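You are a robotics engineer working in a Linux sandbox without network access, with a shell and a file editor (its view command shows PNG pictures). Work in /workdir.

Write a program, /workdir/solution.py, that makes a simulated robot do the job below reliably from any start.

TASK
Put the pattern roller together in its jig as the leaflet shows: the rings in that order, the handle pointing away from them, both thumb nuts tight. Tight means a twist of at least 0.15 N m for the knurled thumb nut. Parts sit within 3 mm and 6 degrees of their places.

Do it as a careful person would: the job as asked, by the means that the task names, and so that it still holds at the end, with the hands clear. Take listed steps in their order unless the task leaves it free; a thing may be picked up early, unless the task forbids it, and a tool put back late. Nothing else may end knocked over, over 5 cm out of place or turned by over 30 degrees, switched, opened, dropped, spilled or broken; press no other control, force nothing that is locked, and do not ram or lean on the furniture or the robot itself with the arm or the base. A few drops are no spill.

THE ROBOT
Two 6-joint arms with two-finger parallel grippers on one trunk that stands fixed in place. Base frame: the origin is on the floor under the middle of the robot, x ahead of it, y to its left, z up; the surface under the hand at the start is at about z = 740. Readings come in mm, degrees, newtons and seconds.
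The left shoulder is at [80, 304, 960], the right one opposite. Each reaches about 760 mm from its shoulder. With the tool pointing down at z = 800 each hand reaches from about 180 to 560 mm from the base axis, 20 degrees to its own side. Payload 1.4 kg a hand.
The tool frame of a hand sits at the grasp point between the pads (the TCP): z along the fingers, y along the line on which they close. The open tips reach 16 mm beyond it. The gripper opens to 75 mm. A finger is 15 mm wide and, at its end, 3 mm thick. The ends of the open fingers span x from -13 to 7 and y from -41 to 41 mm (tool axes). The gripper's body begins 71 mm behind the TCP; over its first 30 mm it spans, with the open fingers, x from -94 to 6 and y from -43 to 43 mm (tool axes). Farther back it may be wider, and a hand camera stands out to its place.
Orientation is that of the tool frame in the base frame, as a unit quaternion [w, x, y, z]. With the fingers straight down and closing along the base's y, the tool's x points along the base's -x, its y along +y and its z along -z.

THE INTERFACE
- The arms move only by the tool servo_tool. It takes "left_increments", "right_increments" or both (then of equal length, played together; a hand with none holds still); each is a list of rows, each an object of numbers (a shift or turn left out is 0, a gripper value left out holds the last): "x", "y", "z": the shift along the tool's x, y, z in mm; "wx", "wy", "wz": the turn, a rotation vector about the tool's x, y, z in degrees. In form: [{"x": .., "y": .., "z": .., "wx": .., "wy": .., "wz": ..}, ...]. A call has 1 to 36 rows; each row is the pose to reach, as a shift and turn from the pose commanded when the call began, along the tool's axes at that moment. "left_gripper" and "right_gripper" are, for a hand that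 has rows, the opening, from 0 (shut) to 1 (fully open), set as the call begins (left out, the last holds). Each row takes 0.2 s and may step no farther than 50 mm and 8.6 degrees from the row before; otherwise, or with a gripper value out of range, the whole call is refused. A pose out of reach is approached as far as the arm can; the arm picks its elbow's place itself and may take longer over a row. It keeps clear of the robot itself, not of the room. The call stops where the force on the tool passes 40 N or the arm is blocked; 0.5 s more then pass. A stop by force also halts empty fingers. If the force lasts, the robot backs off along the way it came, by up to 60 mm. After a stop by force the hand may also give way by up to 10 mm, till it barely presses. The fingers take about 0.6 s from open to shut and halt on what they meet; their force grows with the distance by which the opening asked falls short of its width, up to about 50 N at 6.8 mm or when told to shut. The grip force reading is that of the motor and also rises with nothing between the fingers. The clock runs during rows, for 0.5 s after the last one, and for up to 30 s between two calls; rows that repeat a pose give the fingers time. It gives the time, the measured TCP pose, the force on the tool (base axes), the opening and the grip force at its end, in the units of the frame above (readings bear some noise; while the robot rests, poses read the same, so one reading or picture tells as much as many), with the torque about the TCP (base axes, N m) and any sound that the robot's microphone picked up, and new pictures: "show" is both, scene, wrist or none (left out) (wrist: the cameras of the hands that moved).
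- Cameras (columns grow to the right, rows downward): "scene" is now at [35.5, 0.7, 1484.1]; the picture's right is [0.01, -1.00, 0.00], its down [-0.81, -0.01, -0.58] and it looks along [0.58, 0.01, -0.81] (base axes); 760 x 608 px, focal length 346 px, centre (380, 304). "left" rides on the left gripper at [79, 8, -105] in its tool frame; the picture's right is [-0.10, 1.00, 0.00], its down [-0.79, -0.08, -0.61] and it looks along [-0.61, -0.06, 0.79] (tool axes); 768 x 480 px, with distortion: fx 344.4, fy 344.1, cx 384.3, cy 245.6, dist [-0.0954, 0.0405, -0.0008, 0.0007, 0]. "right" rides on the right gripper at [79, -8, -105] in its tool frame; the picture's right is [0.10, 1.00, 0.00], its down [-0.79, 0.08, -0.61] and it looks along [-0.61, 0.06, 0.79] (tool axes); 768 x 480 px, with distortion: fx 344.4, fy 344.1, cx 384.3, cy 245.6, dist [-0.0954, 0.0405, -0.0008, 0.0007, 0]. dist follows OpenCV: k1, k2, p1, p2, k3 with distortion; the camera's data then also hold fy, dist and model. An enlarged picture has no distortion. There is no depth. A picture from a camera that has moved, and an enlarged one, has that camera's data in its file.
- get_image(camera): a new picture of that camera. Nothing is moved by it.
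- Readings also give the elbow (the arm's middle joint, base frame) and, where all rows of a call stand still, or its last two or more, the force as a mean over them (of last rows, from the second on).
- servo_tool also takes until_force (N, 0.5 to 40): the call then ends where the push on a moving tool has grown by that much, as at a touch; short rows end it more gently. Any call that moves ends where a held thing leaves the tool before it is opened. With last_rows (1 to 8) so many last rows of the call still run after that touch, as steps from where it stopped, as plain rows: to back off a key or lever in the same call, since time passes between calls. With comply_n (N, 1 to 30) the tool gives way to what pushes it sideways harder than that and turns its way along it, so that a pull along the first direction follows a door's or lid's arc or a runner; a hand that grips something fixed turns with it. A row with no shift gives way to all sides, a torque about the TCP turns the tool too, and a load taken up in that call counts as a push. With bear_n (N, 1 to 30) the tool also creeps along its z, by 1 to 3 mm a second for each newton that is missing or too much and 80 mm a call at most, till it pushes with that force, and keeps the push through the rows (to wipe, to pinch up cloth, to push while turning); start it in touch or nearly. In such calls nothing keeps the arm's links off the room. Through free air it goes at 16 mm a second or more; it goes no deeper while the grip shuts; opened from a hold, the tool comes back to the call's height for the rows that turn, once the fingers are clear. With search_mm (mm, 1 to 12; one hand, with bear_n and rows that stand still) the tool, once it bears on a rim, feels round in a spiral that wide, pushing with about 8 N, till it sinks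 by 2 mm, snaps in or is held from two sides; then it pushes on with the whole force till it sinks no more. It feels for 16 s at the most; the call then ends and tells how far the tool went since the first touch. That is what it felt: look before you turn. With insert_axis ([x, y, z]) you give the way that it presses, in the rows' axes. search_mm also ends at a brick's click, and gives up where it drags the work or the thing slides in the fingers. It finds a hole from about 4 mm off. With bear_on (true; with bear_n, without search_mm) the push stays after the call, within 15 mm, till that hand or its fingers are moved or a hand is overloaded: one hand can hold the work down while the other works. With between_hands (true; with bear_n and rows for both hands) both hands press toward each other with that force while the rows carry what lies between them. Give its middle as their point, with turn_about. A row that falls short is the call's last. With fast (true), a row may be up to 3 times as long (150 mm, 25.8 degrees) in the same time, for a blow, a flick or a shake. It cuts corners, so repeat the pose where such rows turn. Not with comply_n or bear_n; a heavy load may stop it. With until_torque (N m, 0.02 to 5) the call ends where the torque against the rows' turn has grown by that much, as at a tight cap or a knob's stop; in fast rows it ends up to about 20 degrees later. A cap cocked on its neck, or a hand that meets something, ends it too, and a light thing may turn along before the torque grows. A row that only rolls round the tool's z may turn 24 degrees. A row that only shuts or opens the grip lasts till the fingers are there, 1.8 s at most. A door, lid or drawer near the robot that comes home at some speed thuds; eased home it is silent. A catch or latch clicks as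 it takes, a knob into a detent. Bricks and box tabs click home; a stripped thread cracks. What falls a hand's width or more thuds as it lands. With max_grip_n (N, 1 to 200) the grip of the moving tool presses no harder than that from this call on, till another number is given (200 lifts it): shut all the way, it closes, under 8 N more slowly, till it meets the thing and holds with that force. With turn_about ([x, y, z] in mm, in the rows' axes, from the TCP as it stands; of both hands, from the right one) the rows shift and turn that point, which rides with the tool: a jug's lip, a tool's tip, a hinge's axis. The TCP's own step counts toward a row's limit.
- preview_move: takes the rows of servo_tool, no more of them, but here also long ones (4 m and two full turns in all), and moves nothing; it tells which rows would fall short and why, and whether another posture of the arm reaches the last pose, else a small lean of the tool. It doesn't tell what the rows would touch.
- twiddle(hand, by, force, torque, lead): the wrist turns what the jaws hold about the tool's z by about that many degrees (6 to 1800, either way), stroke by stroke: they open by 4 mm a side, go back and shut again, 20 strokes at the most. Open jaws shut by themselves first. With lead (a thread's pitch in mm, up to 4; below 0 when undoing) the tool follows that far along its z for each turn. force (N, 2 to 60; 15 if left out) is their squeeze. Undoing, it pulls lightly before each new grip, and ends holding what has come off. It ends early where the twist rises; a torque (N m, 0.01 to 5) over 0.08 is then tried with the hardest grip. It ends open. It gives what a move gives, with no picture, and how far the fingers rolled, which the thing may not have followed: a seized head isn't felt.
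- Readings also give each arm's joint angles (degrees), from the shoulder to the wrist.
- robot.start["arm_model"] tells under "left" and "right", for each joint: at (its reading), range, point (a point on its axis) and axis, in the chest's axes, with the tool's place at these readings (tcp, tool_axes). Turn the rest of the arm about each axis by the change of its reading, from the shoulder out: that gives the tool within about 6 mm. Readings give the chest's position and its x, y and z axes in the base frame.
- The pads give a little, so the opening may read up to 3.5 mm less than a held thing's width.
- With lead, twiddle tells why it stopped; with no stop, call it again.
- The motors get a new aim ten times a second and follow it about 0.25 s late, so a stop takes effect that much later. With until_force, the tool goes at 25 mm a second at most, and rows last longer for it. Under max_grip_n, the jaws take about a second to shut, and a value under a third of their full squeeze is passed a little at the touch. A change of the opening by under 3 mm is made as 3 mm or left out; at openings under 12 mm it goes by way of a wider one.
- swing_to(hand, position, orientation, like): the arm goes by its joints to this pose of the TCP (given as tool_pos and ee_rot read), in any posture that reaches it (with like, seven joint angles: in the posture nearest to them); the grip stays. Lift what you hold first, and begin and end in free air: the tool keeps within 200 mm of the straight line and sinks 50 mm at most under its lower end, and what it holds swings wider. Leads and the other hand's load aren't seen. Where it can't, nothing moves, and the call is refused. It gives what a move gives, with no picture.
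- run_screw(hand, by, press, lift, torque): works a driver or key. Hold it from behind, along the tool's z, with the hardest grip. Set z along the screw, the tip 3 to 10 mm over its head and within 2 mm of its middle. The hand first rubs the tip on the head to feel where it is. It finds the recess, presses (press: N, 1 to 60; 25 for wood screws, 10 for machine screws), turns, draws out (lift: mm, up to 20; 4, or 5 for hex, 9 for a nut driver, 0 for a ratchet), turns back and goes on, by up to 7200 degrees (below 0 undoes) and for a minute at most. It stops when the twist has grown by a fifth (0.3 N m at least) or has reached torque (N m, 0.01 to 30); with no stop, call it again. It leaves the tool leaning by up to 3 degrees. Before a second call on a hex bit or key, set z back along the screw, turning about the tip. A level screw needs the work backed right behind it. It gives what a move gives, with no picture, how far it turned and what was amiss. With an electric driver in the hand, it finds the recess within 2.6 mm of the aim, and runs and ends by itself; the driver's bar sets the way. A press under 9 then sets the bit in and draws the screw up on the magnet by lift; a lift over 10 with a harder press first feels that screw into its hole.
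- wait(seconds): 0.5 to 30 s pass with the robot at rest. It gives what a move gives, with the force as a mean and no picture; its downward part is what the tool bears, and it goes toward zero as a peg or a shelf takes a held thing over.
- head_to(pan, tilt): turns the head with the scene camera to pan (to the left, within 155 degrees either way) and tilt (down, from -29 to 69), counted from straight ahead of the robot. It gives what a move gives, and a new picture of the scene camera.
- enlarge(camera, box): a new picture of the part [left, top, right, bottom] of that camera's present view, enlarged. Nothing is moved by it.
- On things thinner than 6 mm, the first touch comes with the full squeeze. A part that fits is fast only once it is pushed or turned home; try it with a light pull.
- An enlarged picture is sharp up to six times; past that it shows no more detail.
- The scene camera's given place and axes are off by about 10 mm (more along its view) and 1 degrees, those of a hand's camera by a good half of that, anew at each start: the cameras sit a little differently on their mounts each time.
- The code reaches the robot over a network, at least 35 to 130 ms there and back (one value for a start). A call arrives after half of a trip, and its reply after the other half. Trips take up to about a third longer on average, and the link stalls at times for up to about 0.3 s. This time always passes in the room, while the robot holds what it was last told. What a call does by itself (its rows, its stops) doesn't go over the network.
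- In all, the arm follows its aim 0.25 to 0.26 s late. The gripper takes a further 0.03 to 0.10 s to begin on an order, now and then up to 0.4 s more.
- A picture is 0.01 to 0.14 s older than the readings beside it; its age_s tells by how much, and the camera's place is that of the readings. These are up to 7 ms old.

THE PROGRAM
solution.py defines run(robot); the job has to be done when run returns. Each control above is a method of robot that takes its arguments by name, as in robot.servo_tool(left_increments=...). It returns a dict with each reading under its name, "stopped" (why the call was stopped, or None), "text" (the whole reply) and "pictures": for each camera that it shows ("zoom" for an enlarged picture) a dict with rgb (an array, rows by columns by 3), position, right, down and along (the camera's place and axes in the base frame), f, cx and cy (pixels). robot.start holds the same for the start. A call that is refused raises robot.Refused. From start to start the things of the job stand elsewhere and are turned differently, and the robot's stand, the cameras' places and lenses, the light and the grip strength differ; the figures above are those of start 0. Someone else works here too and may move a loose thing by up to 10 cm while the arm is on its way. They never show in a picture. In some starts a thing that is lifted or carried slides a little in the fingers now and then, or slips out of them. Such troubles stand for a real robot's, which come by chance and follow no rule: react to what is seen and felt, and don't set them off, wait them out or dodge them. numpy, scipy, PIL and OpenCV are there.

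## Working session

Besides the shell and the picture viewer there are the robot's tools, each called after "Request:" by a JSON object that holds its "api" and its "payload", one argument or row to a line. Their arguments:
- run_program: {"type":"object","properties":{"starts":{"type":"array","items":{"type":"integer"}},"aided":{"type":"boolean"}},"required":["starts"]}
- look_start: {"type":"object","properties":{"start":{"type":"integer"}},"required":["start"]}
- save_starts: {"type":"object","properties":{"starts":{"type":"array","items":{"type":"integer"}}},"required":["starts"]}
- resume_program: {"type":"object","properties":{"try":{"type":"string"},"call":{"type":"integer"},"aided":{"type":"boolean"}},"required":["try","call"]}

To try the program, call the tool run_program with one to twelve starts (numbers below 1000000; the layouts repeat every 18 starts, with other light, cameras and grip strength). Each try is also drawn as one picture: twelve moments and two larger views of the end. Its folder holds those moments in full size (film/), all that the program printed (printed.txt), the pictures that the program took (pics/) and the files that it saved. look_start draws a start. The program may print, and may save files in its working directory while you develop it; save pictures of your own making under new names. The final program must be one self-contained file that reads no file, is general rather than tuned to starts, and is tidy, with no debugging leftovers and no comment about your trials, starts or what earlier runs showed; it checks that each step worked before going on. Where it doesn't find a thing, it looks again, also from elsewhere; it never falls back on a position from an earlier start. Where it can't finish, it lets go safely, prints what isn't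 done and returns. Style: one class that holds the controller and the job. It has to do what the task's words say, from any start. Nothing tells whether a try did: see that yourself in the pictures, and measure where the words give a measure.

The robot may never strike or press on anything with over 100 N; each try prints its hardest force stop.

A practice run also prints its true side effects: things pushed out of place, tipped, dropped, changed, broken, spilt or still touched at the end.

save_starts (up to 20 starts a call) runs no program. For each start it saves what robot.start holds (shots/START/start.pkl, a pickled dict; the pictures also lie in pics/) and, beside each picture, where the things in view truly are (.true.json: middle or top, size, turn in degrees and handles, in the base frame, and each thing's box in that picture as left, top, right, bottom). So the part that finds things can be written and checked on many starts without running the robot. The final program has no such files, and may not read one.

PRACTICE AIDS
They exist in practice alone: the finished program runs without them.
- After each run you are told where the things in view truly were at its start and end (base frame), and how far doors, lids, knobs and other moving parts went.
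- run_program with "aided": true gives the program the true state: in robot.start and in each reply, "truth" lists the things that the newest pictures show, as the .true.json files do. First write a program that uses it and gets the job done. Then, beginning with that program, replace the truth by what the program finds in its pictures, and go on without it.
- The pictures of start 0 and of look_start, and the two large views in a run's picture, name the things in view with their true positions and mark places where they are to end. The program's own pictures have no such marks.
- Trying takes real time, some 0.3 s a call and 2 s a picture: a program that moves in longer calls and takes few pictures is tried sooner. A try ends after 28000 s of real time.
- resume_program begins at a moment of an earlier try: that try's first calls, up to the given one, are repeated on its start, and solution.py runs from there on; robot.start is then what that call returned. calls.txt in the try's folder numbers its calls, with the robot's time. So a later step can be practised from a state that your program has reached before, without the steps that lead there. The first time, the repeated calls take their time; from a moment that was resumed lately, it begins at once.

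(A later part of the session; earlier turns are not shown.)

```bash
cd /workdir && cat src/e_parts.py src/f_arm.py
```

```text
    # ---------------------------------------------------------------- finding the parts

    @staticmethod
    def coloured(rgb, colour):
        """Which pixels of a white-balanced picture have the colour."""
        red, green, blue = np.moveaxis(np.log(rgb + 8), -1, 0)
        warm, cold, light = red - green, blue - green, np.log((rgb.max(-1) + 8) / 136)
        glare = (abs(warm) < .06) & (light > .15)
        return {
            'teal': lambda: warm < -.45,
            'pink': lambda: (warm > .5) & (cold > .27 * warm + .04),
            'red': lambda: (warm > .5) & (cold > -.3) & (cold < .27 * warm + .04),
            'yellow': lambda: (abs(warm - .25) < .32) & (cold < -.6),
            'brass': lambda: (abs(warm - .25) < .32) & ((cold < -.45) | (light > .62) & (cold < -.12) | glare),
            'white': lambda: (abs(warm - .04) < .16) & (cold > -.09) & (light > .17),
            'black': lambda: (abs(warm) < .3) & (abs(cold) < .3) & (light < -.8),
            'wood': lambda: (warm > .17) & (warm < .5) & (cold < -.2) & (cold > -.6),
        }[colour]()

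    def stencil(self, view, things, grow=0):
        """The pixels that the things cover."""
        mask = np.zeros(view.rgb.shape[:2], np.uint8)
        for form, pose in things:
            for points in form.solids:
                pixels, distance = self.project(view, carry(pose, points))
                if distance.min() > 10:
                    hull = cv2.convexHull(pixels.round().astype(np.int32))
                    cv2.fillConvexPoly(mask, hull, 1)
                    if grow:
                        cv2.polylines(mask, [hull], True, 1, 2 * grow)
        return mask > 0

    def colour_share(self, view, name, pose, screens):
        """How much more of the part's colour its place in the picture has than the surround; None if unseen."""
        known = KINDS[name]
        pixels, distance = self.project(view, carry(pose, known.form.corners))
        rim = int(6 * view.f / max(distance.min(), 60)) + 1
        low, high = (bound.clip(0, view.rgb.shape[1::-1]).astype(int)
                     for bound in (pixels.min(0) - rim, pixels.max(0) + rim))
        if distance.min() < 20 or (high <= low).any():
            return None
        crop = Record(rgb=view.rgb[low[1]:high[1], low[0]:high[0]], pose=view.pose, f=view.f, centre=view.centre - low)
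        eye, covered = view.pose[:3, 3], self.stencil(crop, [(known.form, pose)])
        skin = carry(pose, known.form.skin[::3])
        nearer = [thing for thing in screens if self.hidden(eye, skin, [thing], -.5).any()]
        inside = covered & ~self.stencil(crop, nearer)
        if inside.sum() < .4 * cv2.contourArea(cv2.convexHull(pixels.astype(np.float32))):
            return None
        match = self.coloured(crop.rgb, known.colour)
        surround = match[~covered & ~self.stencil(crop, screens)]
        return match[inside].mean() - (surround.mean() if surround.size and name != 'handle' else 0)

    @staticmethod
    def clearance(form, pose):
        """How far a part is from what it could lie on; below zero if sunk in."""
        skin = carry(pose, form.skin)
        return min(depth(support, skin).min() for support in (BENCH, BOARD, FITTINGS))

    def hole_on_top(self, view, pose):
        """Whether the top of the handle's head is dark in its middle."""
        across = np.cross(UP, pose[:3, 0])
        spots = np.array([[pose[:3, 3] + 12 * UP + size * (i * pose[:3, 0] + j * across)
                           for i in (-1, 1) for j in (-1, 1)] for size in (1.5, 7.5)])
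        middle, rim = np.median(self.sample(view.rgb, self.project(view, spots)[0]).sum(-1), axis=1)
        return middle < .72 * rim

    def settle(self, view, name, pose, play):
        """Lays a measured part onto the first support along the line of sight, within the play; level if nearly so."""
        if name == 'handle' and self.hole_on_top(view, pose) != (abs(pose[2, 2]) > .7):
            pose = pose @ turn(0, 90)
        axis, way = abs(pose[2, :3]).argmax(), unit(pose[:3, 3] - view.pose[:3, 3])
        lean = np.cross(pose[:3, axis] * np.sign(pose[2, axis]), UP)
        if KINDS[name].round and axis != 2:
            lean = unit(np.cross(UP, pose[:3, 2])) * pose[2, 2]
        if norm(lean) < (.14 if KINDS[name].width < 25 else .07):
            pose = moved(pose, np.r_[0, 0, 0, np.degrees(lean)])
        steps = np.linspace(-play, play, 61)
        room = np.array([self.clearance(KINDS[name].form, shift(way * step) @ pose) for step in steps])
        for k in np.flatnonzero((room[:-1] > 0) & (room[1:] <= 0))[:1]:
            pose = shift(way * (steps[k] + (steps[1] - steps[0]) * room[k] / (room[k] - room[k + 1]))) @ pose
        return pose

    def identify(self, view, name, pixel, screens):
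        """The part's best pose around a pixel, and how well it agrees with the picture (0 to 1)."""
        known = KINDS[name]
        middle = (known.form.corners.min(0) + known.form.corners.max(0)) / 2
        radius = max(14, .4 * np.ptp(known.form.corners[:, 0]))

        def guess(attitude):
            height = -carry(attitude, known.form.corners)[:, 2].min()
            place = self.ground(view, pixel, height)
            if (abs(place[:2]) > (150, 380)).any():
                place = self.ground(view, pixel, height + TABLE)
            pose = shift(place) @ attitude @ shift(-middle)
            score, slide = self.seek(view, [(known.form, pose)], radius, screens)
            return score, slide @ pose

        best = (0., None)
        for attitudes in (known.rests, known.leans):
            for score, pose in sorted(map(guess, attitudes), key=lambda found: -found[0])[:3]:
                if score < .3:
                    break
                pose = self.fit([view], [(known.form, pose)], pose[:3, 3], (8, 8, 8, 5, 5, 8), screens,
                                reaches=(4, 3, 2, 2))[0] @ pose
                score = self.seek(view, [(known.form, pose)], 0, screens)[0]
                score *= min(1, (self.colour_share(view, name, pose, screens) or 0) / .35)
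                if score > best[0] + .015:
                    best = score, pose
            if best[0] > .85:
                break
        if best[1] is None:
            return best
        return best[0], self.settle(view, name, best[1], 30)

    def detect(self, view, name, wanted, screens):
        """Up to so many poses of this kind of part on the table, apart from the screens."""
        known = KINDS[name]
        x, y = np.mgrid[-215:235:2, -590:591:2]
        pixels, distance = self.project(view, np.dstack([x, y, np.full(x.shape, 8.)]))
        shown = (distance > 0) & (pixels > 0).all(-1) & (pixels < view.rgb.shape[1::-1]).all(-1)
        free = self.sample(self.stencil(view, screens, 2).astype(np.float32), pixels) < .5
        plan = (self.coloured(self.sample(view.rgb, pixels), known.colour) & shown & free).astype(np.float32)
        spread = known.width / 6
        ground = cv2.blur(plan, (61, 61) if name == 'handle' else (41, 41))
        plan = cv2.GaussianBlur(plan, (0, 0), spread) - 1.5 * ground
        found = []
        for _ in range(wanted + 10):
            spot = np.unravel_index(plan.argmax(), plan.shape)
            if plan[spot] < .1 or sum(score > .68 for score, _ in found) == wanted:
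                break
            score, pose = self.identify(view, name, pixels[spot], screens)
            plan[np.hypot(x - x[spot], y - y[spot]) < known.width * .6 + 10] = 0
            if score > .6 and all(norm(pose[:3, 3] - other[:3, 3]) > 12 for _, other in found):
                found.append((score, pose))
        return sorted(found, key=lambda item: -item[0])[:wanted]

    def refine(self, view, name, guesses, screens):
        """The part's pose in a close view, found from the best of the guesses; None if it isn't there."""
        form = KINDS[name].form
        tries = [(*self.seek(view, [(form, pose)], 9, screens), pose) for pose in guesses]
        _, slide, pose = max(tries, key=lambda found: found[0])
        pose = slide @ pose
        motion, share, _ = self.fit([view], [(form, pose)], pose[:3, 3], (4, 4, 4, 8, 8, 8), screens, (14, 10, 6, 4, 3, 2))
        spin = gap(EYE, inv(pose) @ motion @ pose)[5] * KINDS[name].round
        return motion @ pose @ turn(2, -spin) if share > .5 else None

    def find_on_rod(self, view, step, screens):
        """The pose of a step's part if the view shows it anywhere on its rod, else None."""
        known, seat = KINDS[step.name], self.frame @ step.pose
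        rises = np.arange(0, (TIP if step.name in ('nut', 'plate') else SHOULDER) + known.half + 2 - seat[2, 3])
        score, rise = max((self.seek(view, [(known.form, shift(rise * UP) @ seat)], 1.2, screens)[0], rise) for rise in rises)
        return shift(rise * UP) @ seat if score > .5 else None

    # ---------------------------------------------------------------- the arms and their errors

    @staticmethod
    def links(side, angles):
        """The frames of an arm's six joints in the base frame; side is 1 for the right arm, -1 for the left."""
        frames, signed = [EYE], (angles - (0, 0, 0, 0, 90, 0)) * (side, 1, 1, 1, side, side)
        for k, offset in enumerate([(60, -300 * side, 960), *LINKS]):
            frames.append(frames[-1] @ shift(offset) @ turn(AXES[k], signed[..., k]))
        return frames[1:]

    @staticmethod
    def solve(side, tool):
        """The joint angles that put the tool at a pose in the base frame."""
        wrist = tool[..., :3, 3] - tool[..., :3, :3] @ TOOL - (60, -300 * side, 960)
        heading = np.degrees(np.arctan2(wrist[..., 1], wrist[..., 0]))
        local = turn(2, -heading) @ tool
        pitch = np.arctan2(local[..., 0, 2], local[..., 2, 2]) % (2 * np.pi)
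        out = norm(wrist[..., :2], axis=-1) - LINKS[0][0] - LINKS[3][2] * np.sin(pitch)
        up = wrist[..., 2] - LINKS[3][2] * np.cos(pitch)
        upper, lower = norm(LINKS[1]), norm(LINKS[2])
        bend = np.arccos(np.clip((out ** 2 + up ** 2 - upper ** 2 - lower ** 2) / (2 * upper * lower), -1, 1))
        shoulder = np.arctan2(out, up) - np.arctan2(lower * np.sin(bend), upper + lower * np.cos(bend))
        elbow = bend - np.arctan2(LINKS[2][0], LINKS[2][2])
        return np.degrees(np.stack([side * np.radians(heading), shoulder, elbow, pitch - shoulder - elbow,
                                    np.pi / 2 - side * np.arcsin(local[..., 1, 2].clip(-1, 1)),
                                    side * np.arctan2(local[..., 1, 0], local[..., 1, 1])], -1))

    def loads(self, side, angles):
        """The torque of the arm's weight at each joint, in N m."""
        frames = self.links(side, angles)
        weights = [(k, kg * 9.81e-3, frames[k][..., :3, :] @ (*middle, 1)) for k, kg, middle in MASSES]
        moments = [sum(np.cross(UP, place - frame[..., :3, 3]) * weight for k, weight, place in weights if k >= joint)
                   for joint, frame in enumerate(frames)]
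        torques = [(moment * frame[..., :3, axis]).sum(-1) for moment, frame, axis in zip(moments, frames, AXES)]
        return np.stack(torques, -1) * (side, 1, 1, 1, side, side)

    def stand(self, errors):
        return nudge(errors[12:18]) @ self.base

    def forward(self, arm, angles, errors=None, loads=None):
        """Where the tool truly is, in the world, at these joint readings."""
        errors = arm.errors if errors is None else errors
        bent = angles + errors[:6] + errors[6:12] * (self.loads(arm.side, angles) if loads is None else loads)
        return self.stand(errors) @ self.links(arm.side, bent)[-1] @ shift(TOOL)

    def backward(self, arm, tool):
        """The joint readings at which the tool is at a pose in the world."""
        bent = self.solve(arm.side, inv(arm.bias @ self.stand(arm.errors)) @ tool) - arm.errors[:6]
        return bent - arm.errors[6:12] * self.loads(arm.side, bent)

    def reading(self, arm):
        pose = shift(self.state[arm.name + '_tool_pos'])
        pose[:3, :3] = Rotation.from_quat(np.roll(self.state[arm.name + '_ee_rot'], -1)).as_matrix()
        return pose

    def angles(self, arm):
        return self.solve(arm.side, self.reading(arm))

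    def tool(self, arm):
        return arm.bias @ self.forward(arm, self.angles(arm))

    @staticmethod
    def mount(arm):
        return moved(arm.mount, arm.errors[18:])

    def new_arm(self, name, side):
        arm = Record(name=name, side=side, errors=USUAL_ERRORS.copy(), bias=EYE, sights=[], fingers=None, held=None)
        arm.mount = inv(self.reading(arm)) @ self.as_view(self.robot.start['pictures'][name]).pose
        arm.size = np.array(self.robot.start['pictures'][name]['rgb'].shape[1::-1])
        arm.lens = self.as_view(self.robot.start['pictures'][name])
        return arm

    def calibrate(self, arm):
        """Fits the joints' offsets and sag, the arm's stand and the camera's mount to all that was sighted."""
        angles, cameras, weights = (np.array(column) for column in zip(*arm.sights))
        loads = self.loads(arm.side, angles)

        def misses(errors):
            mount = moved(arm.mount, errors[18:])
            miss = np.einsum('nij,nj->ni', weights, gap(cameras, self.forward(arm, angles, errors, loads) @ mount))
            return np.r_[(miss / (1 + (miss / 3) ** 2) ** .25).ravel(), arm.fingers[1] @ gap(arm.fingers[0], mount),
                         (errors - USUAL_ERRORS) / ERROR_SPREAD]

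        arm.errors = least_squares(misses, arm.errors, method='lm').x

    @staticmethod
    def whitener(information, floor):
        """The matrix that turns a pose's miss into standard deviations, for a model good to the floor."""
        return np.linalg.cholesky(inv(inv(information + 1e-6 * np.eye(6)) + np.diag(np.square(floor)))).T

    # ---------------------------------------------------------------- the hand cameras

    def fingers(self, arm, forms=FINGERS):
        half = self.state[arm.name + '_gripper_width'] / 2
        return [(form, self.tool(arm) @ shift(0, side * half, 0)) for side, form in forms.items()]

    def hand_view(self, arm, points=None):
        """A picture without distortion from the hand: all of its view, or the part that holds the points."""
        arm.lens.pose = self.tool(arm) @ self.mount(arm)
        middle, half = arm.size / 2, arm.size / 2
        if points is not None:
            pixels = self.project(arm.lens, points)[0].clip(0, arm.size)
            half = half * np.clip(((np.ptp(pixels, axis=0) + 24) / arm.size).max(), 1 / 5, 1)
            middle = np.clip((pixels.min(0) + pixels.max(0)) / 2, half, arm.size - half)
        box = [int(edge) for edge in (*(middle - half), *(middle + half))]
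        return self.as_view(self.robot.enlarge(camera=arm.name, box=box)['pictures']['zoom'], arm.lens.pose)

    def sight_fingers(self, arm):
        """Measures the camera's place on the hand from the outline of the open fingers."""
        tool, lines = self.tool(arm), self.fingers(arm, FINGER_LINES)
        view = self.hand_view(arm, carry(tool, np.array([(-20, -62, 0), (20, 62, 30), (-20, 0, -30)])))
        camera, tries = view.pose, []
        for back in range(-16, 17, 2):
            view.pose = camera @ shift(0, 0, back)
            score, slide = self.seek(view, lines, 16)
            tries.append((score, inv(slide) @ view.pose))
        view.pose = max(tries, key=lambda found: found[0])[1]
        motion, share, information = self.fit([view], lines, view.pose[:3, 3], (8, 8, 8, .5, .5, .5),
                                              reaches=(12, 8, 5, 3, 2, 2))
        if share > .6:
            axes = np.kron(np.eye(2), tool[:3, :3])
            arm.fingers = inv(motion @ tool) @ view.pose, self.whitener(information, [.1] * 3 + [.02] * 3) @ axes
            arm.errors[18:] = gap(arm.mount, arm.fingers[0])

    def take_bearings(self, arm):
        """Measures the hand's place against all that is known, and learns from it. Tells whether it could."""
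        arm.bias = EYE
        view, things = self.hand_view(arm), self.world()
        screens = self.fingers(arm) + self.carried(arm)
        slack = max(2, 12 / (1 + len(arm.sights))) * np.array([1, 1, 1, .3, .3, .3])
        believed, best = view.pose, (0.,)
        for widening in (0, 1, 2) if arm.sights else (1, 1, 1.5):
            view.pose = believed
            if widening:
                view.pose = inv(self.align(view, things, widening * slack, screens)) @ believed
            motion, share, information = self.fit([view], things, view.pose[:3, 3], slack, screens, (8, 6, 4, 3, 2, 2))
            if share > best[0] + .03:
                best = share, inv(motion) @ view.pose, information
            if share > .82:
                break
        if best[0] < .68:
            return False
        arm.sights.append((self.angles(arm), best[1], self.whitener(best[2], [.5] * 3 + [.12] * 3)))
        self.calibrate(arm)
        arm.bias = best[1] @ inv(self.tool(arm) @ self.mount(arm))
        return True

    def loose(self, without=None):
        return [(KINDS[part.name].form, part.pose) for part in self.parts if part is not without]

    def roller(self, seated=None):
        seated = self.seated if seated is None else seated
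        return [(FRAME, self.frame)] + [(KINDS[step.name].form, self.frame @ step.pose) for step in seated]

    def world(self, without=None):
        """The shapes and poses of all that stands still."""
        return [(BOARD, EYE), (FITTINGS, EYE), *self.roller(), *self.loose(without)]

    def carried(self, arm):
        return [(KINDS[arm.held.name].form, self.tool(arm) @ arm.held.pose)] if arm.held else []
```

```bash
cd /workdir && cat src/g_plan.py src/h_move.py
```

```text
    # ---------------------------------------------------------------- keeping clear

    @staticmethod
    def stamp(maps, things, rises):
        """Height maps, one for each margin, with the things added: grown sideways by it and upward by the rise."""
        maps = maps.copy()
        for form, pose in things:
            for planes, points in zip(form.planes, form.solids):
                normal = planes[:, :3] @ pose[:3, :3].T
                corners = (carry(pose, points)[:, :2] - FLOOR_PLAN[:, 0, 0]) / CELL
                window = tuple(slice(max(0, int(low) - 22), max(0, int(high) + 22))
                               for low, high in zip(corners.min(0), corners.max(0)))
                spare = normal @ pose[:3, 3] - planes[:, 3] - np.moveaxis(FLOOR_PLAN, 0, -1)[window] @ normal[:, :2].T
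                steep = np.where(abs(normal[:, 2]) < 1e-6, 1e-6, normal[:, 2])
                for plan, margin, rise in zip(maps, MARGINS, rises):
                    bound = (spare + margin * norm(normal[:, :2], axis=1) + rise * abs(steep)) / steep
                    top, bottom = bound[..., steep > 0].min(-1), bound[..., steep < 0].max(-1)
                    plan[window] = np.where(top >= bottom, np.maximum(plan[window], top), plan[window])
        return maps

    def map_room(self, *more):
        rises = np.maximum(MARGINS - 12, 0)
        table = (TABLE + rises[:, None, None] + 0 * FLOOR_PLAN[0]).astype(np.float32)
        things = [(form, EYE) for form in (BOARD, FITTINGS, CLUTTER, *more)]
        self.room = self.stamp(table, things + [(TRUNK, self.base)], rises)

    def relief(self, without=None, seated=None):
        """The height maps of the room as it is, or without a loose part, or with other parts seated."""
        return self.stamp(self.room, self.roller(seated) + self.loose(without), MARGINS / 2)

    @staticmethod
    def cloud(opening, load=None):
        """Points on the hand and its load, each with how far it has to stay above things."""
        fingers = [FINGER_CRUST * (1, side, 1) + (0, side * opening / 2, 0) for side in (1, -1)]
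        points = np.vstack([PALM_CRUST, *fingers])
        points = np.c_[points, np.interp(points[:, 2], (-90, 0), (6, .4))]
        if load:
            skin = carry(load.pose, KINDS[load.name].form.skin)
            points = np.vstack([points, np.c_[skin, np.full(len(skin), -1)]])
        return points.astype(np.float32)

    @staticmethod
    def margin(points, maps):
        """For each set of points, the widest of the margins that it keeps; 0 if none."""
        row, column = (np.clip(((points[..., k] - FLOOR_PLAN[k, 0, 0]) / CELL + .5).astype(np.int32), 0,
                               maps.shape[k + 1] - 1) for k in (0, 1))
        kept, (owner, point) = np.full(len(points), MARGINS[-1]), np.nonzero(points[..., 2] < maps[-1][row, column])
        row, column, height = row[owner, point], column[owner, point], points[owner, point, 2]
        for plan, less in zip(maps[::-1], [*MARGINS[-2::-1], 0]):
            kept[owner[height < plan[row, column]]] = less
        return kept

    def leeway(self, arm, angles, cloud, maps):
        """The margins that hand, wrist and forearm keep at these joint readings."""
        tools, kept = (arm.bias @ self.forward(arm, angles)).astype(np.float32), np.zeros(len(angles))
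        for k in range(0, len(tools), 100):
            points = carry(tools[k:k + 100], cloud[:, :3])
            points[..., 2] -= cloud[:, 3]
            kept[k:k + 100] = self.margin(points, maps)
        elbow, wrist, hand = ((self.base @ frame)[:, None, :3, 3] for frame in self.links(arm.side, angles)[2:5])
        spine = np.stack([wrist, (wrist + hand) / 2, .8 * wrist + .2 * elbow, .6 * wrist + .4 * elbow], 1)
        belly = (spine + loop(-36, 26, sides=6)).reshape(len(angles), 24, 3)
        return kept * (self.margin(belly, maps) >= 12)

    def rate(self, arm, stages, cloud, maps):
        """From 0 to 1: how much play joints and hand have at the worst of the stages, for each choice of poses."""
        shape_of, stages = stages[0].shape[:-2], [tools.reshape(-1, 4, 4) for tools in stages]
        key = (stages[0][:, :3] * (100, 100, 100, 2) + .137).round().reshape(-1, 12) @ np.cos(np.arange(12.) ** 2)
        _, first, copies = np.unique(key.round(6), return_index=True, return_inverse=True)
        quality, postures = 1. * (stages[0][first, 2, 2] < .1), np.zeros((len(stages), len(first), 6))
        for angles, tools in zip(postures, stages):
            live = quality > 0
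            angles[live] = self.backward(arm, tools[first[live]])
            spare = np.minimum(angles - LOWEST, HIGHEST - angles).min(1)
            quality = np.minimum(quality, np.sqrt(np.clip((spare - 2) / 22, 0, 1)))
        ease = np.ones(len(first))
        for angles in postures:
            live = quality * ease > 0
            kept = self.leeway(arm, angles[live], cloud, maps)
            ease[live] = np.minimum(ease[live], np.interp(kept, (0, 2, 4, 7, 12), (0, .25, .6, .9, 1)))
        for name, tool in self.shunned:
            if name == arm.name:
                for tools in stages:
                    ease[norm((tools[first] - tool)[:, :3] / (.4, .4, .4, 25), axis=(1, 2)) < 1] *= .3
        return (quality * ease)[copies].reshape(shape_of)

    # ---------------------------------------------------------------- choosing grasps

    @staticmethod
    def grasps(name, pose):
        """Poses of the tool in the frame of a part that lies so, with the fingertips just clear of its support."""
        known = KINDS[name]
        up = pose[2, :3]
        upright = known.round and abs(up[2]) > .7
        up = UP * np.sign(up[2]) if upright else up
        grasps = (known.holds[:, None] @ turn(1, np.arange(0, 360, 5)) @ shift(-PAD)).reshape(-1, 4, 4)
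        grasps = grasps[(grasps[:, :3, 2] @ up < -.55) & (abs(grasps[:, :3, 1] @ up) < .3)]
        heights = known.form.corners @ up
        tips = np.array([(x, side * (known.width / 2 + 8), 16) for x in (-7, 6.5) for side in (1, -1)])
        lift = max(heights.min() + 1.4, heights.max() - 26) - (carry(grasps, tips) @ up).min(1)
        lift = np.maximum(lift, 0)
        return (shift(lift[:, None] * up) @ grasps)[upright | (lift < 7) | (name == 'plate')]

    def rate_picks(self, arm, tools, opening, maps):
        stages = [tools @ shift(0, 0, -back) for back in (0, 14, 30, STANDOFF)] + [shift(0, 0, 25) @ tools]
        return self.rate(arm, stages, self.cloud(opening), maps)

    def rate_seats(self, arm, step, grasps, maps):
        """The quality of seating a part held by each of the grasps, for each of its twin poses."""
        known, seat = KINDS[step.name], step.pose[2, 3]
        tools = (self.frame @ step.pose @ known.twins)[None] @ grasps[:, None]

        def raised(level):
            return shift(0, 0, level - seat) @ tools

        low = max(seat + step.drop, 0 if step.name == 'handle' else 85)
        cloud, hover = self.cloud(known.width + 8), TIP + 8 + known.half
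        stages = [raised(low), raised((low + hover) / 2), raised(hover), raised(low) @ shift(0, 0, -25),
                  raised(low) @ shift(0, 0, -STANDOFF)]
        quality = self.rate(arm, stages, cloud, maps)
        if seat < 75 < low:
            quality[quality > 0] *= .7 + .3 * self.rate(arm, [raised(max(seat + step.drop, 62))[quality > 0]], cloud, maps)
        lean = np.degrees(np.arccos(-tools[..., 2, 2].clip(-1, 1))) * np.sign(tools[..., 2, 0] * -1)
        return quality * (1 - .003 * abs(lean - 22)) * (1 - .002 * norm(carry(grasps, PAD[None])[..., :2], axis=-1))

    def pick_options(self, part, maps):
        """The grasps for a loose part and, for each arm, their qualities and the openings they need."""
        grasps, options = self.grasps(part.name, part.pose), []
        for arm in self.arms:
            openings = KINDS[part.name].width + np.array([15, 8])
            quality = np.array([share * self.rate_picks(arm, part.pose @ grasps, opening, maps)
                                for share, opening in zip((1, .7), openings)])
            options.append((arm, quality.max(0), openings[quality.argmax(0)]))
        return grasps, options

    def plan_direct(self, part, step):
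        """The best way to take a loose part straight to its seat."""
        maps, plans = self.relief(part), [Record(quality=0.)]
        grasps, options = self.pick_options(part, maps)
        for arm, quality, openings in options:
            live = np.flatnonzero(quality)
            if len(live):
                both = quality[live] * self.rate_seats(arm, step, grasps[live], maps).max(1)
                k = live[both.argmax()]
                plans.append(Record(quality=both.max(), arm=arm, part=part, grasp=grasps[k], opening=openings[k], spot=None))
        return max(plans, key=lambda plan: plan.quality)

    def free_spots(self, name, attitude, count, maps):
        """Poses on the board, in this attitude and turned at random, that have room around them."""
        form = KINDS[name].form
        height = -carry(attitude, form.corners)[:, 2].min()
        places = self.dice.uniform((-130, -360, height), (130, 360, height), (8 * count, 3))
        spots = shift(places) @ turn(2, self.dice.uniform(0, 360, len(places))) @ attitude
        skin = carry(spots, form.skin)
        inside = (abs(skin[..., :2]) < (135, 365)).all((1, 2))
        return spots[inside & (self.margin(skin * (1, 1, 0) + 3 * UP, maps) >= 12)][:count]

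    def plan_relay(self, part, step):
        """The best way to lay a loose part down elsewhere, so that it can be taken to its seat from there."""
        known = KINDS[part.name]
        now, later = self.relief(part), self.relief(part, STEPS[:step.index])
        grasps, options = self.pick_options(part, now)
        best = Record(quality=0.)
        for attitude in turn(0, [0, 90, 180, 270] if part.name == 'handle' else [0, 180]):
            next_grasps = self.grasps(part.name, attitude)
            onward = [self.rate_seats(arm, step, next_grasps, later).max(1) for arm in self.arms]
            if not np.any(onward) or not any(((attitude @ grasps)[quality > 0, 2, 2] < -.55).any() for _, quality, _ in options):
                continue
            for spot in self.free_spots(part.name, attitude, 120, later):
                plan = Record(quality=0.)
                for arm, quality, openings in options:
                    live = self.dice.permutation(np.flatnonzero(quality > best.quality))[:60]
                    both = quality[live] * self.rate_picks(arm, spot @ grasps[live], known.width + 10, later)
                    if both.max(initial=0) > plan.quality:
                        k = live[both.argmax()]
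                        plan = Record(quality=both.max(), arm=arm, part=part, grasp=grasps[k], opening=openings[k], spot=spot)
                second = 0.
                for arm, quality in zip(self.arms, onward) if plan.quality > best.quality else ():
                    live = self.dice.permutation(np.flatnonzero(quality > best.quality))[:120]
                    both = quality[live] * self.rate_picks(arm, spot @ next_grasps[live], known.width + 15, later)
                    second = max(second, both.max(initial=0))
                plan.quality = min(plan.quality, second)
                best = max(best, plan, key=lambda plan: plan.quality)
                if best.quality > .6:
                    return best
        return best

    # ---------------------------------------------------------------- moving

    def rows(self, arm, angles):
        steps = gap(EYE, inv(self.reading(arm)) @ self.links(arm.side, angles)[-1] @ shift(TOOL))
        return [dict(zip(('x', 'y', 'z', 'wx', 'wy', 'wz'), map(float, step))) for step in steps]

    def servo(self, arm, rows, **options):
        """Plays the rows. Any stop but a wanted one is a setback."""
        self.state = self.robot.servo_tool(**{arm.name + '_increments': rows}, **options)
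        if arm.held and self.width(arm) < KINDS[arm.held.name].width / 2:
            arm.held = None
            raise RuntimeError('it slipped out of the fingers')
        if self.state['stopped'] and not any(name.startswith('until') for name in options):
            raise RuntimeError(self.state['stopped'])

    def width(self, arm):
        return self.state[arm.name + '_gripper_width']

    def grip(self, arm, opening, force=GRIP_FORCE):
        self.servo(arm, [{}], max_grip_n=force, **{arm.name + '_gripper': min(1., float(opening) / 75)})

    def strides(self, arm, path):
        """The lengths and turns of the tool's steps along a path of joint readings."""
        tools = self.links(arm.side, path)[-1] @ shift(TOOL)
        return norm(gap(tools[:-1], tools[1:]).reshape(-1, 2, 3), axis=2).T

    def densify(self, arm, corners):
        legs = [corners[0][None]]
        for one, two in zip(corners, corners[1:]):
            length, angle = self.strides(arm, np.linspace(one, two, 6)).sum(1)
            legs.append(np.linspace(one, two, int(max(length / 8, angle / 2.5)) + 2)[1:])
        return np.vstack(legs)

    def follow(self, arm, path, pace, **options):
        """Leads the arm along a path of joint readings, by at most the pace (mm) in a row."""
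        length, angle = self.strides(arm, path)
        clock = np.r_[0, np.cumsum(np.maximum(length / pace, angle / 6.5) + 1e-6)]
        ticks = np.linspace(0, clock[-1], int(clock[-1]) + 2)[1:]
        angles = np.array([np.interp(ticks, clock, joint) for joint in path.T]).T
        for piece in np.array_split(angles, len(angles) // 22 + 1):
            self.servo(arm, self.rows(arm, np.vstack([piece, piece[-1]])), **options)

    def joint_path(self, arm, tools):
        """The joint readings that lead from where the hand is through poses of the tool."""
        path = self.backward(arm, np.array([self.tool(arm), *tools]))
        return path - path[0] + self.angles(arm)

    def line(self, arm, tool):
        start = self.tool(arm)
        return self.joint_path(arm, [moved(start, gap(start, tool) * share) for share in np.linspace(0, 1, 13)[1:]])

    def glide(self, arm, tool, pace=10.):
        self.follow(arm, self.line(arm, tool), pace)

    def miss(self, arm, tool):
        return norm(gap(self.tool(arm), tool) * (1, 1, 1, .4, .4, .4))

    def reach(self, arm, tool, tolerance=1., pace=10.):
        """Glides to a pose and makes up for what the soft joints fall short by."""
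        for _ in range(4):
            if self.miss(arm, tool) > tolerance:
                self.glide(arm, tool, pace)
            if self.miss(arm, tool) > 9:
                break
        if self.miss(arm, tool) > tolerance + 2.5:
            self.shun(arm, tool)

    def shun(self, arm, tool):
        self.shunned.append((arm.name, tool))
        raise RuntimeError(f"the {arm.name} hand can't get to its place")

    def travel(self, arm, goal):
        """Takes the arm to joint readings by the route that keeps clearest of everything."""
        maps, cloud = self.relief(), self.cloud(self.width(arm), arm.held)
        ends = np.array([self.angles(arm), goal])
        tools, routes = arm.bias @ self.forward(arm, ends), []
        for trial, level in enumerate([0, 110, 170, 200, 240, 290, *self.dice.uniform(150, 300, 30)]):
            rises = np.maximum(level - tools[:, 2, 3], 0)[:, None]
            vias = ends + self.backward(arm, shift(rises * UP) @ tools) - self.backward(arm, tools)
            vias += self.dice.normal(0, 8, vias.shape) * (trial > 5)
            vias = np.where(rises > 0, vias.clip(LOWEST + 4, HIGHEST - 4), ends)
            path = self.densify(arm, [ends[0], *vias, goal])
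            kept = self.leeway(arm, path, cloud, maps)
            routes.append((np.interp(kept, (0, *MARGINS), (300, 40, 20, 10, 3, 1)).sum(), path, kept))
            if trial >= 5 and min(routes, key=lambda route: route[0])[2][3:].all():
                break
        _, path, kept = min(routes, key=lambda route: route[0])
        roomy = np.convolve(np.pad(kept, 3, 'edge'), np.ones(6) / 6, 'valid')[1:-1]
        self.follow(arm, path, np.interp(roomy, (4, 22), (8, 36)))

    def go_to(self, arm, tool):
        """Parks the other arm and takes this one to a pose."""
        for other in self.arms:
            if other is not arm:
                self.park(other)
        self.travel(arm, self.backward(arm, tool))
        self.reach(arm, tool, 3.)

    def park(self, arm):
        if abs(self.angles(arm) - PARKED).max() > 6:
            self.travel(arm, PARKED)
```

```bash
cd /workdir && cat src/i_look.py src/j_work.py src/k_nuts.py src/y_main.py
```

```text
    # ---------------------------------------------------------------- looking around

    def scene_view(self, pan, tilt):
        self.state = self.robot.head_to(pan=pan, tilt=tilt)
        corners = np.array([(x, y, BOARD_HEIGHT) for x in (200, 780) for y in (-560, 600)])
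        return self.mosaic(self.as_view(self.state['pictures']['scene']), corners)

    def survey(self, step=None):
        """Parks the arms and finds the board and the loose parts with the scene camera, also a step's on its rod."""
        for arm in self.arms:
            self.park(arm)
        for pan, tilt in (0, 55), (10, 48), (-10, 62):
            view = self.scene_view(pan, tilt)
            board = self.find_board(view)
            if board is not None:
                break
        else:
            raise RuntimeError('the board is not to be seen')
        view.pose = inv(board) @ view.pose
        view.rgb *= self.white_gain(view)
        if step is None:
            self.base = inv(board)
            self.map_room(self.find_leaflet(view))
        screens, earlier, self.parts = [(FITTINGS, EYE), *self.roller()], self.parts, []
        threaded = step and self.find_on_rod(view, step, screens)
        if threaded is not None:
            self.parts.append(Record(name=step.name, pose=threaded))
        for name in KINDS:
            for _, pose in self.detect(view, name, self.missing(name), screens + self.loose()):
                self.parts.append(Record(name=name, pose=pose))
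        for part in earlier:
            if self.missing(part.name) and self.colour_share(view, part.name, part.pose, screens + self.loose()) is None:
                self.parts.append(part)

    def missing(self, name):
        return KINDS[name].count - sum(thing.name == name for thing in self.parts + self.seated)

    def viewpoints(self, arm, target):
        """Joint readings, well above the work, from which the hand's camera sees the target."""
        x, y, z, heading, lean = self.dice.uniform((-170, -330, 195, -130, -25), (60, 330, 225, 130, 35), (1500, 5)).T
        tools = shift(np.c_[x, y, z]) @ turn(2, heading) @ turn(1, 180 - lean)
        seen = (inv(tools @ self.mount(arm)) @ (*target, 1))[:, :3]
        tools = tools[(abs(seen[:, 0]) < .6 * seen[:, 2]) & (abs(seen[:, 1] / seen[:, 2] + .25) < .25)]
        quality = self.rate(arm, [tools], self.cloud(75), self.relief())
        return self.backward(arm, tools[quality >= min(.9, quality.max(initial=0))])

    def learn_arm(self, arm):
        """Looks at the jig from postures far apart, to learn where the hand truly is."""
        postures, tried = self.viewpoints(arm, JIG[:3, 3] + 40 * UP), []
        self.grip(arm, 75)
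        while len(arm.sights) < 4:
            if len(tried) == 10 or not len(postures):
                raise RuntimeError(f"the {arm.name} hand can't take its bearings")
            apart = norm(postures[:, None] - (tried or postures.mean(0)[None]), axis=2).min(1)
            tried.append(postures[apart.argmax() if tried else apart.argmin()])
            self.travel(arm, tried[-1])
            if not arm.fingers:
                self.sight_fingers(arm)
            if arm.fingers:
                self.take_bearings(arm)
        self.park(arm)

    def search(self, name):
        """Looks for a part that the scene camera doesn't show, with the hands' cameras."""
        for x, y in (100, 20), (100, 130), (100, -110), (0, 260), (0, -260), (-100, 0), (130, 340), (130, -340):
            arm = self.arms[y < 50]
            postures = self.viewpoints(arm, (x, y, 0))
            if not len(postures):
                continue
            self.go_to(arm, arm.bias @ self.forward(arm, postures[abs(postures[:, 5]).argmax()]))
            self.take_bearings(arm)
            view = self.hand_view(arm)
            view.rgb *= self.white_gain(view)
            for _, pose in self.detect(view, name, 1, self.world()[1:] + self.fingers(arm)):
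                self.parts.append(Record(name=name, pose=pose))
                return
        raise RuntimeError('it is nowhere to be seen')

    def close_view(self, arm, name, pose, *more):
        corners = carry(pose, KINDS[name].form.corners)
        return self.hand_view(arm, np.vstack([corners - 6, corners + 6, *more]))

    def inspect(self, arm, part):
        """Measures a loose part from close by."""
        view = self.close_view(arm, part.name, part.pose)
        pose = self.refine(view, part.name, [part.pose], self.world(part)[1:] + self.fingers(arm))
        if pose is None:
            raise RuntimeError('it is not where it was')
        part.pose = self.settle(view, part.name, pose, 4)

    def check_hold(self, arm, view=None):
        """Measures how the part sits in the fingers."""
        name, tool = arm.held.name, self.tool(arm)
        view = view or self.close_view(arm, name, tool @ arm.held.pose)
        screens = self.fingers(arm) + self.roller()
        for twists in [0], range(-60, 61, 10):
            guesses = tool @ shift(PAD) @ turn(1, twists) @ shift(-PAD) @ arm.held.pose
            pose = self.refine(view, name, guesses, screens)
            if pose is not None:
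                arm.held.pose = inv(tool) @ pose
                return
        raise RuntimeError("it doesn't sit in the fingers as it should")

    def check_aim(self, arm, anchor):
        """Measures the rods and the held part in one close picture, starting from a trusted bias of the arm.

        The joints' play is small: what goes beyond it is the frame leaning in its jig, and isn't followed."""
        arm.bias = anchor
        rods = carry(self.frame, np.array([(0, y, z) for y in (-33, 33) for z in (100, TIP + 3)]))
        view = self.close_view(arm, arm.held.name, self.tool(arm) @ arm.held.pose, rods)
        things = self.roller([step for step in self.seated if step.name == 'plate'])
        screens = self.fingers(arm) + self.carried(arm) + self.roller([s for s in self.seated if s.name != 'plate'])[1:]
        slide, pivot = self.seek(view, things, 4, screens)[1], rods[1::2].mean(0)
        motion, share, _ = self.fit([view], [(form, slide @ pose) for form, pose in things], pivot,
                                    (1, 1, 1, .2, .2, .2), screens, (8, 5, 3, 2, 2))
        self.check_hold(arm, view)
        if share > .45:
            error = gap(motion @ slide @ shift(pivot), shift(pivot))
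            arm.bias = nudge(error * min(1, 2.5 / norm(error[:3])), pivot) @ anchor

    # ---------------------------------------------------------------- handling the parts

    def pick(self, plan):
        """Takes up a part as planned. Tells whether it did; if not, the plan no longer fits."""
        arm, part, planned = plan.arm, plan.part, plan.part.pose
        self.grip(arm, plan.opening)
        self.go_to(arm, planned @ plan.grasp @ shift(0, 0, -STANDOFF))
        self.take_bearings(arm)
        rows = self.rows(arm, self.line(arm, planned @ plan.grasp))
        if 'fall short' in self.robot.preview_move(**{arm.name + '_increments': rows})['text']:
            self.shunned.append((arm.name, planned @ plan.grasp))
            return False
        for back, tolerance, pace in (16, 1.5, 10), (0, .8, 5):
            self.inspect(arm, part)
            if norm(gap(planned, part.pose) * (1, 1, 1, .6, .6, .6)) > 7:
                return False
            self.reach(arm, part.pose @ plan.grasp @ shift(0, 0, -back), tolerance, pace)
        self.grip(arm, 0)
        if abs(self.width(arm) - KINDS[part.name].width + 1.5) > 4:
            self.release(arm, plan.opening)
            raise RuntimeError('the fingers missed it')
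        arm.held = Record(name=part.name, pose=inv(plan.grasp))
        self.parts = [other for other in self.parts if other is not part]
        self.lift(arm)
        self.check_hold(arm)
        return True

    def on_rod(self, pose):
        """Whether a part's hole is over one of the rods."""
        return min(norm((inv(self.frame) @ pose)[:2, 3] - (0, y)) for y in (ROUND_ROD, 0, SQUARE_ROD)) < 5

    def lift(self, arm):
        pose = self.tool(arm) @ arm.held.pose
        rise = TIP + 8 + KINDS[arm.held.name].half - pose[2, 3] if self.on_rod(pose) else 25
        self.glide(arm, shift(0, 0, rise) @ self.tool(arm), 6.)

    def release(self, arm, opening):
        """Opens the fingers and draws them back. Gives the part that they held."""
        part = arm.held and Record(name=arm.held.name, pose=self.tool(arm) @ arm.held.pose)
        arm.held = None
        self.parts += [part] if part else []
        self.grip(arm, opening)
        self.glide(arm, self.tool(arm) @ shift(0, 0, -STANDOFF))
        return part

    def lay_down(self, arm, spots):
        """Lays the held part on the best of the spots."""
        opening = KINDS[arm.held.name].width + 10
        quality = self.rate_picks(arm, spots @ inv(arm.held.pose), opening, self.relief())
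        if not quality.any():
            raise RuntimeError('there is no place to lay it down')
        spot = spots[quality.argmax()]
        self.go_to(arm, shift(0, 0, 25) @ spot @ inv(arm.held.pose))
        self.take_bearings(arm)
        self.reach(arm, shift(0, 0, .5) @ spot @ inv(arm.held.pose), 1.5, 5.)
        self.inspect(arm, self.release(arm, opening))

    def relay(self, plan):
        if self.pick(plan):
            self.lay_down(plan.arm, plan.spot[None])

    def fetch(self, step):
        """Takes up a part for the step, first laying it elsewhere if it can't go to its seat from where it is."""
        for _ in range(8):
            if not any(part.name == step.name for part in self.parts):
                self.search(step.name)
            parts = [part for part in self.parts if part.name == step.name]
            parts = [part for part in parts if self.on_rod(part.pose)] or parts
            plan = max((self.plan_direct(part, step) for part in parts), key=lambda plan: plan.quality)
            if plan.quality < .2:
                detour = max((self.plan_relay(part, step) for part in parts), key=lambda plan: plan.quality)
                if detour.quality > 1.5 * plan.quality:
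                    self.relay(detour)
                    continue
            if not plan.quality:
                raise RuntimeError('no hand can take it to its seat')
            if self.pick(plan):
                return plan.arm
        raise RuntimeError('it could not be taken up')

    def thread(self, arm, step):
        """Leads the held part over its rod, feeling for the hole at the stud's tip and shoulder, and lets go."""
        known, maps = KINDS[step.name], self.relief()
        quality = self.rate_seats(arm, step, inv(arm.held.pose)[None], maps)[0]
        if not quality.any():
            raise RuntimeError("it can't be seated as it is held")
        seat = self.frame @ step.pose @ known.twins[quality.argmax()]
        lowest = seat[2, 3] - known.half + step.drop

        def holding(underside, aside=(0, 0)):
            tool = shift(0, 0, underside + known.half - seat[2, 3]) @ seat @ inv(arm.held.pose)
            return shift(aside[0] * np.cross(tool[:3, 1], UP) + aside[1] * tool[:3, 1]) @ tool

        def height():
            return (self.tool(arm) @ arm.held.pose)[2, 3] - known.half

        self.go_to(arm, holding(TIP + 12))
        self.take_bearings(arm)
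        anchor = arm.bias
        self.check_aim(arm, anchor)
        for rim in (TIP, SHOULDER) if lowest < SHOULDER else (TIP,):
            for aside in FEELERS:
                for _ in range(4):
                    self.reach(arm, holding(rim + 3, aside), .7, 5.)
                    self.check_aim(arm, anchor)
                    if norm(gap(self.tool(arm), holding(rim + 3, aside)) * (1, 1, .3, .2, .2, .2)) < .6:
                        break
                peck = gap(self.tool(arm), holding(rim - 4, aside))
                self.glide(arm, moved(self.tool(arm), peck), 1.5)
                self.check_aim(arm, anchor)
                if height() < rim - 2:
                    break
                self.glide(arm, moved(self.tool(arm), -peck), 4.)
            else:
                raise RuntimeError("it won't go over the rod")
        tools = np.array([holding(level) for level in np.linspace(max(height(), lowest), lowest, 40)])
        clear = self.rate(arm, [tools @ shift(0, 0, -back) for back in (0, 25, STANDOFF)], self.cloud(known.width + 8), maps)
        self.glide(arm, tools[np.minimum.accumulate(clear) >= min(.5, .8 * clear[0])][-1], 6.)
        part = self.release(arm, known.width + 8)
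        self.check_seat(arm, part, step)

    def check_seat(self, arm, part, step):
        """Finds how far down its rod the part has gone."""
        seat = self.frame @ step.pose
        view = self.close_view(arm, step.name, seat, carry(part.pose, KINDS[step.name].form.corners))
        pose = self.find_on_rod(view, step, self.world(part)[1:] + self.fingers(arm))
        if pose is None:
            raise RuntimeError('it is not to be seen on its rod')
        part.pose = pose

    # ---------------------------------------------------------------- the thumb nuts

    def screw(self, part, step):
        pass

    # ---------------------------------------------------------------- the job

    def __init__(self, robot):
        self.robot, self.state, self.dice = robot, robot.start, np.random.default_rng(0)
        self.base, self.frame = shift(-480, 0, -BOARD_HEIGHT), JIG
        self.parts, self.seated, self.shunned = [], [], []
        self.arms = [self.new_arm('left', -1), self.new_arm('right', 1)]
        self.map_room()

    def prepare(self):
        self.survey()
        for arm in self.arms:
            self.learn_arm(arm)

    def clear_the_way(self):
        """Moves the parts away that the growing roller would shut in."""
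        for name in KINDS:
            last = [step for step in STEPS if step.name == name][-1]
            for part in [part for part in self.parts if part.name == name and norm(part.pose[:2, 3] - JIG[:2, 3]) < 220]:
                now, later = (max(quality.max() for _, quality, _ in self.pick_options(part, self.relief(part, seated))[1])
                              for seated in ([], STEPS[:last.index]))
                if later < min(.3, now - .1):
                    plan = self.plan_relay(part, last)
                    if plan.quality > later:
                        self.relay(plan)

    def arrived(self, step):
        """The loose part that has got to the step's seat, if any."""
        for part in self.parts:
            offset = part.pose[:3, 3] - (self.frame @ step.pose)[:3, 3]
            if part.name == step.name and norm(offset[:2]) < 3 and offset[2] < (9.5 if step.name == 'nut' else 2.5):
                return part

    def install(self, step):
        for _ in range(4):
            part = self.arrived(step)
            if part:
                if step.name == 'nut':
                    self.screw(part, step)
                self.parts = [other for other in self.parts if other is not part]
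                self.seated.append(step)
                return
            self.thread(self.fetch(step), step)
        raise RuntimeError("it won't go home")

    def let_go(self):
        """Frees the hands: a part on its rod is left there, any other is laid on the board."""
        for arm in self.arms:
            if arm.held:
                name, pose = arm.held.name, self.tool(arm) @ arm.held.pose
                if self.on_rod(pose) and pose[2, 3] - KINDS[name].half < TIP - 2:
                    self.release(arm, KINDS[name].width + 8)
                else:
                    attitudes = turn(0, [0, 90, 180, 270] if name == 'handle' else [0, 180])
                    self.lay_down(arm, np.vstack([self.free_spots(name, attitude, 300, self.relief()) for attitude in attitudes]))

    def persist(self, what, action, step=None):
        """Carries out an action, looking at everything anew after each setback. Tells whether it was done."""
        for attempt in range(7):
            try:
                if attempt:
                    self.let_go()
                    self.survey(step)
                action()
                return True
            except (RuntimeError, self.robot.Refused) as setback:
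                print(f'{what}: {setback}')
        return False

    def build(self):
        if self.persist('Preparing', self.prepare):
            self.persist('Making room', self.clear_the_way, STEPS[0])
            for step in STEPS:
                if not self.persist(f'Step {step.index + 1}, {step.name}', lambda: self.install(step), step):
                    break
        try:
            self.let_go()
            for arm in self.arms:
                self.park(arm)
        except (RuntimeError, self.robot.Refused) as setback:
            print(f'Clearing the hands: {setback}')
        left = [step.name for step in STEPS[len(self.seated):]]
        print('Not done: ' + ', '.join(left) if left else 'The roller is put together and both nuts are tight.')


def run(robot):
    Roller(robot).build()
```

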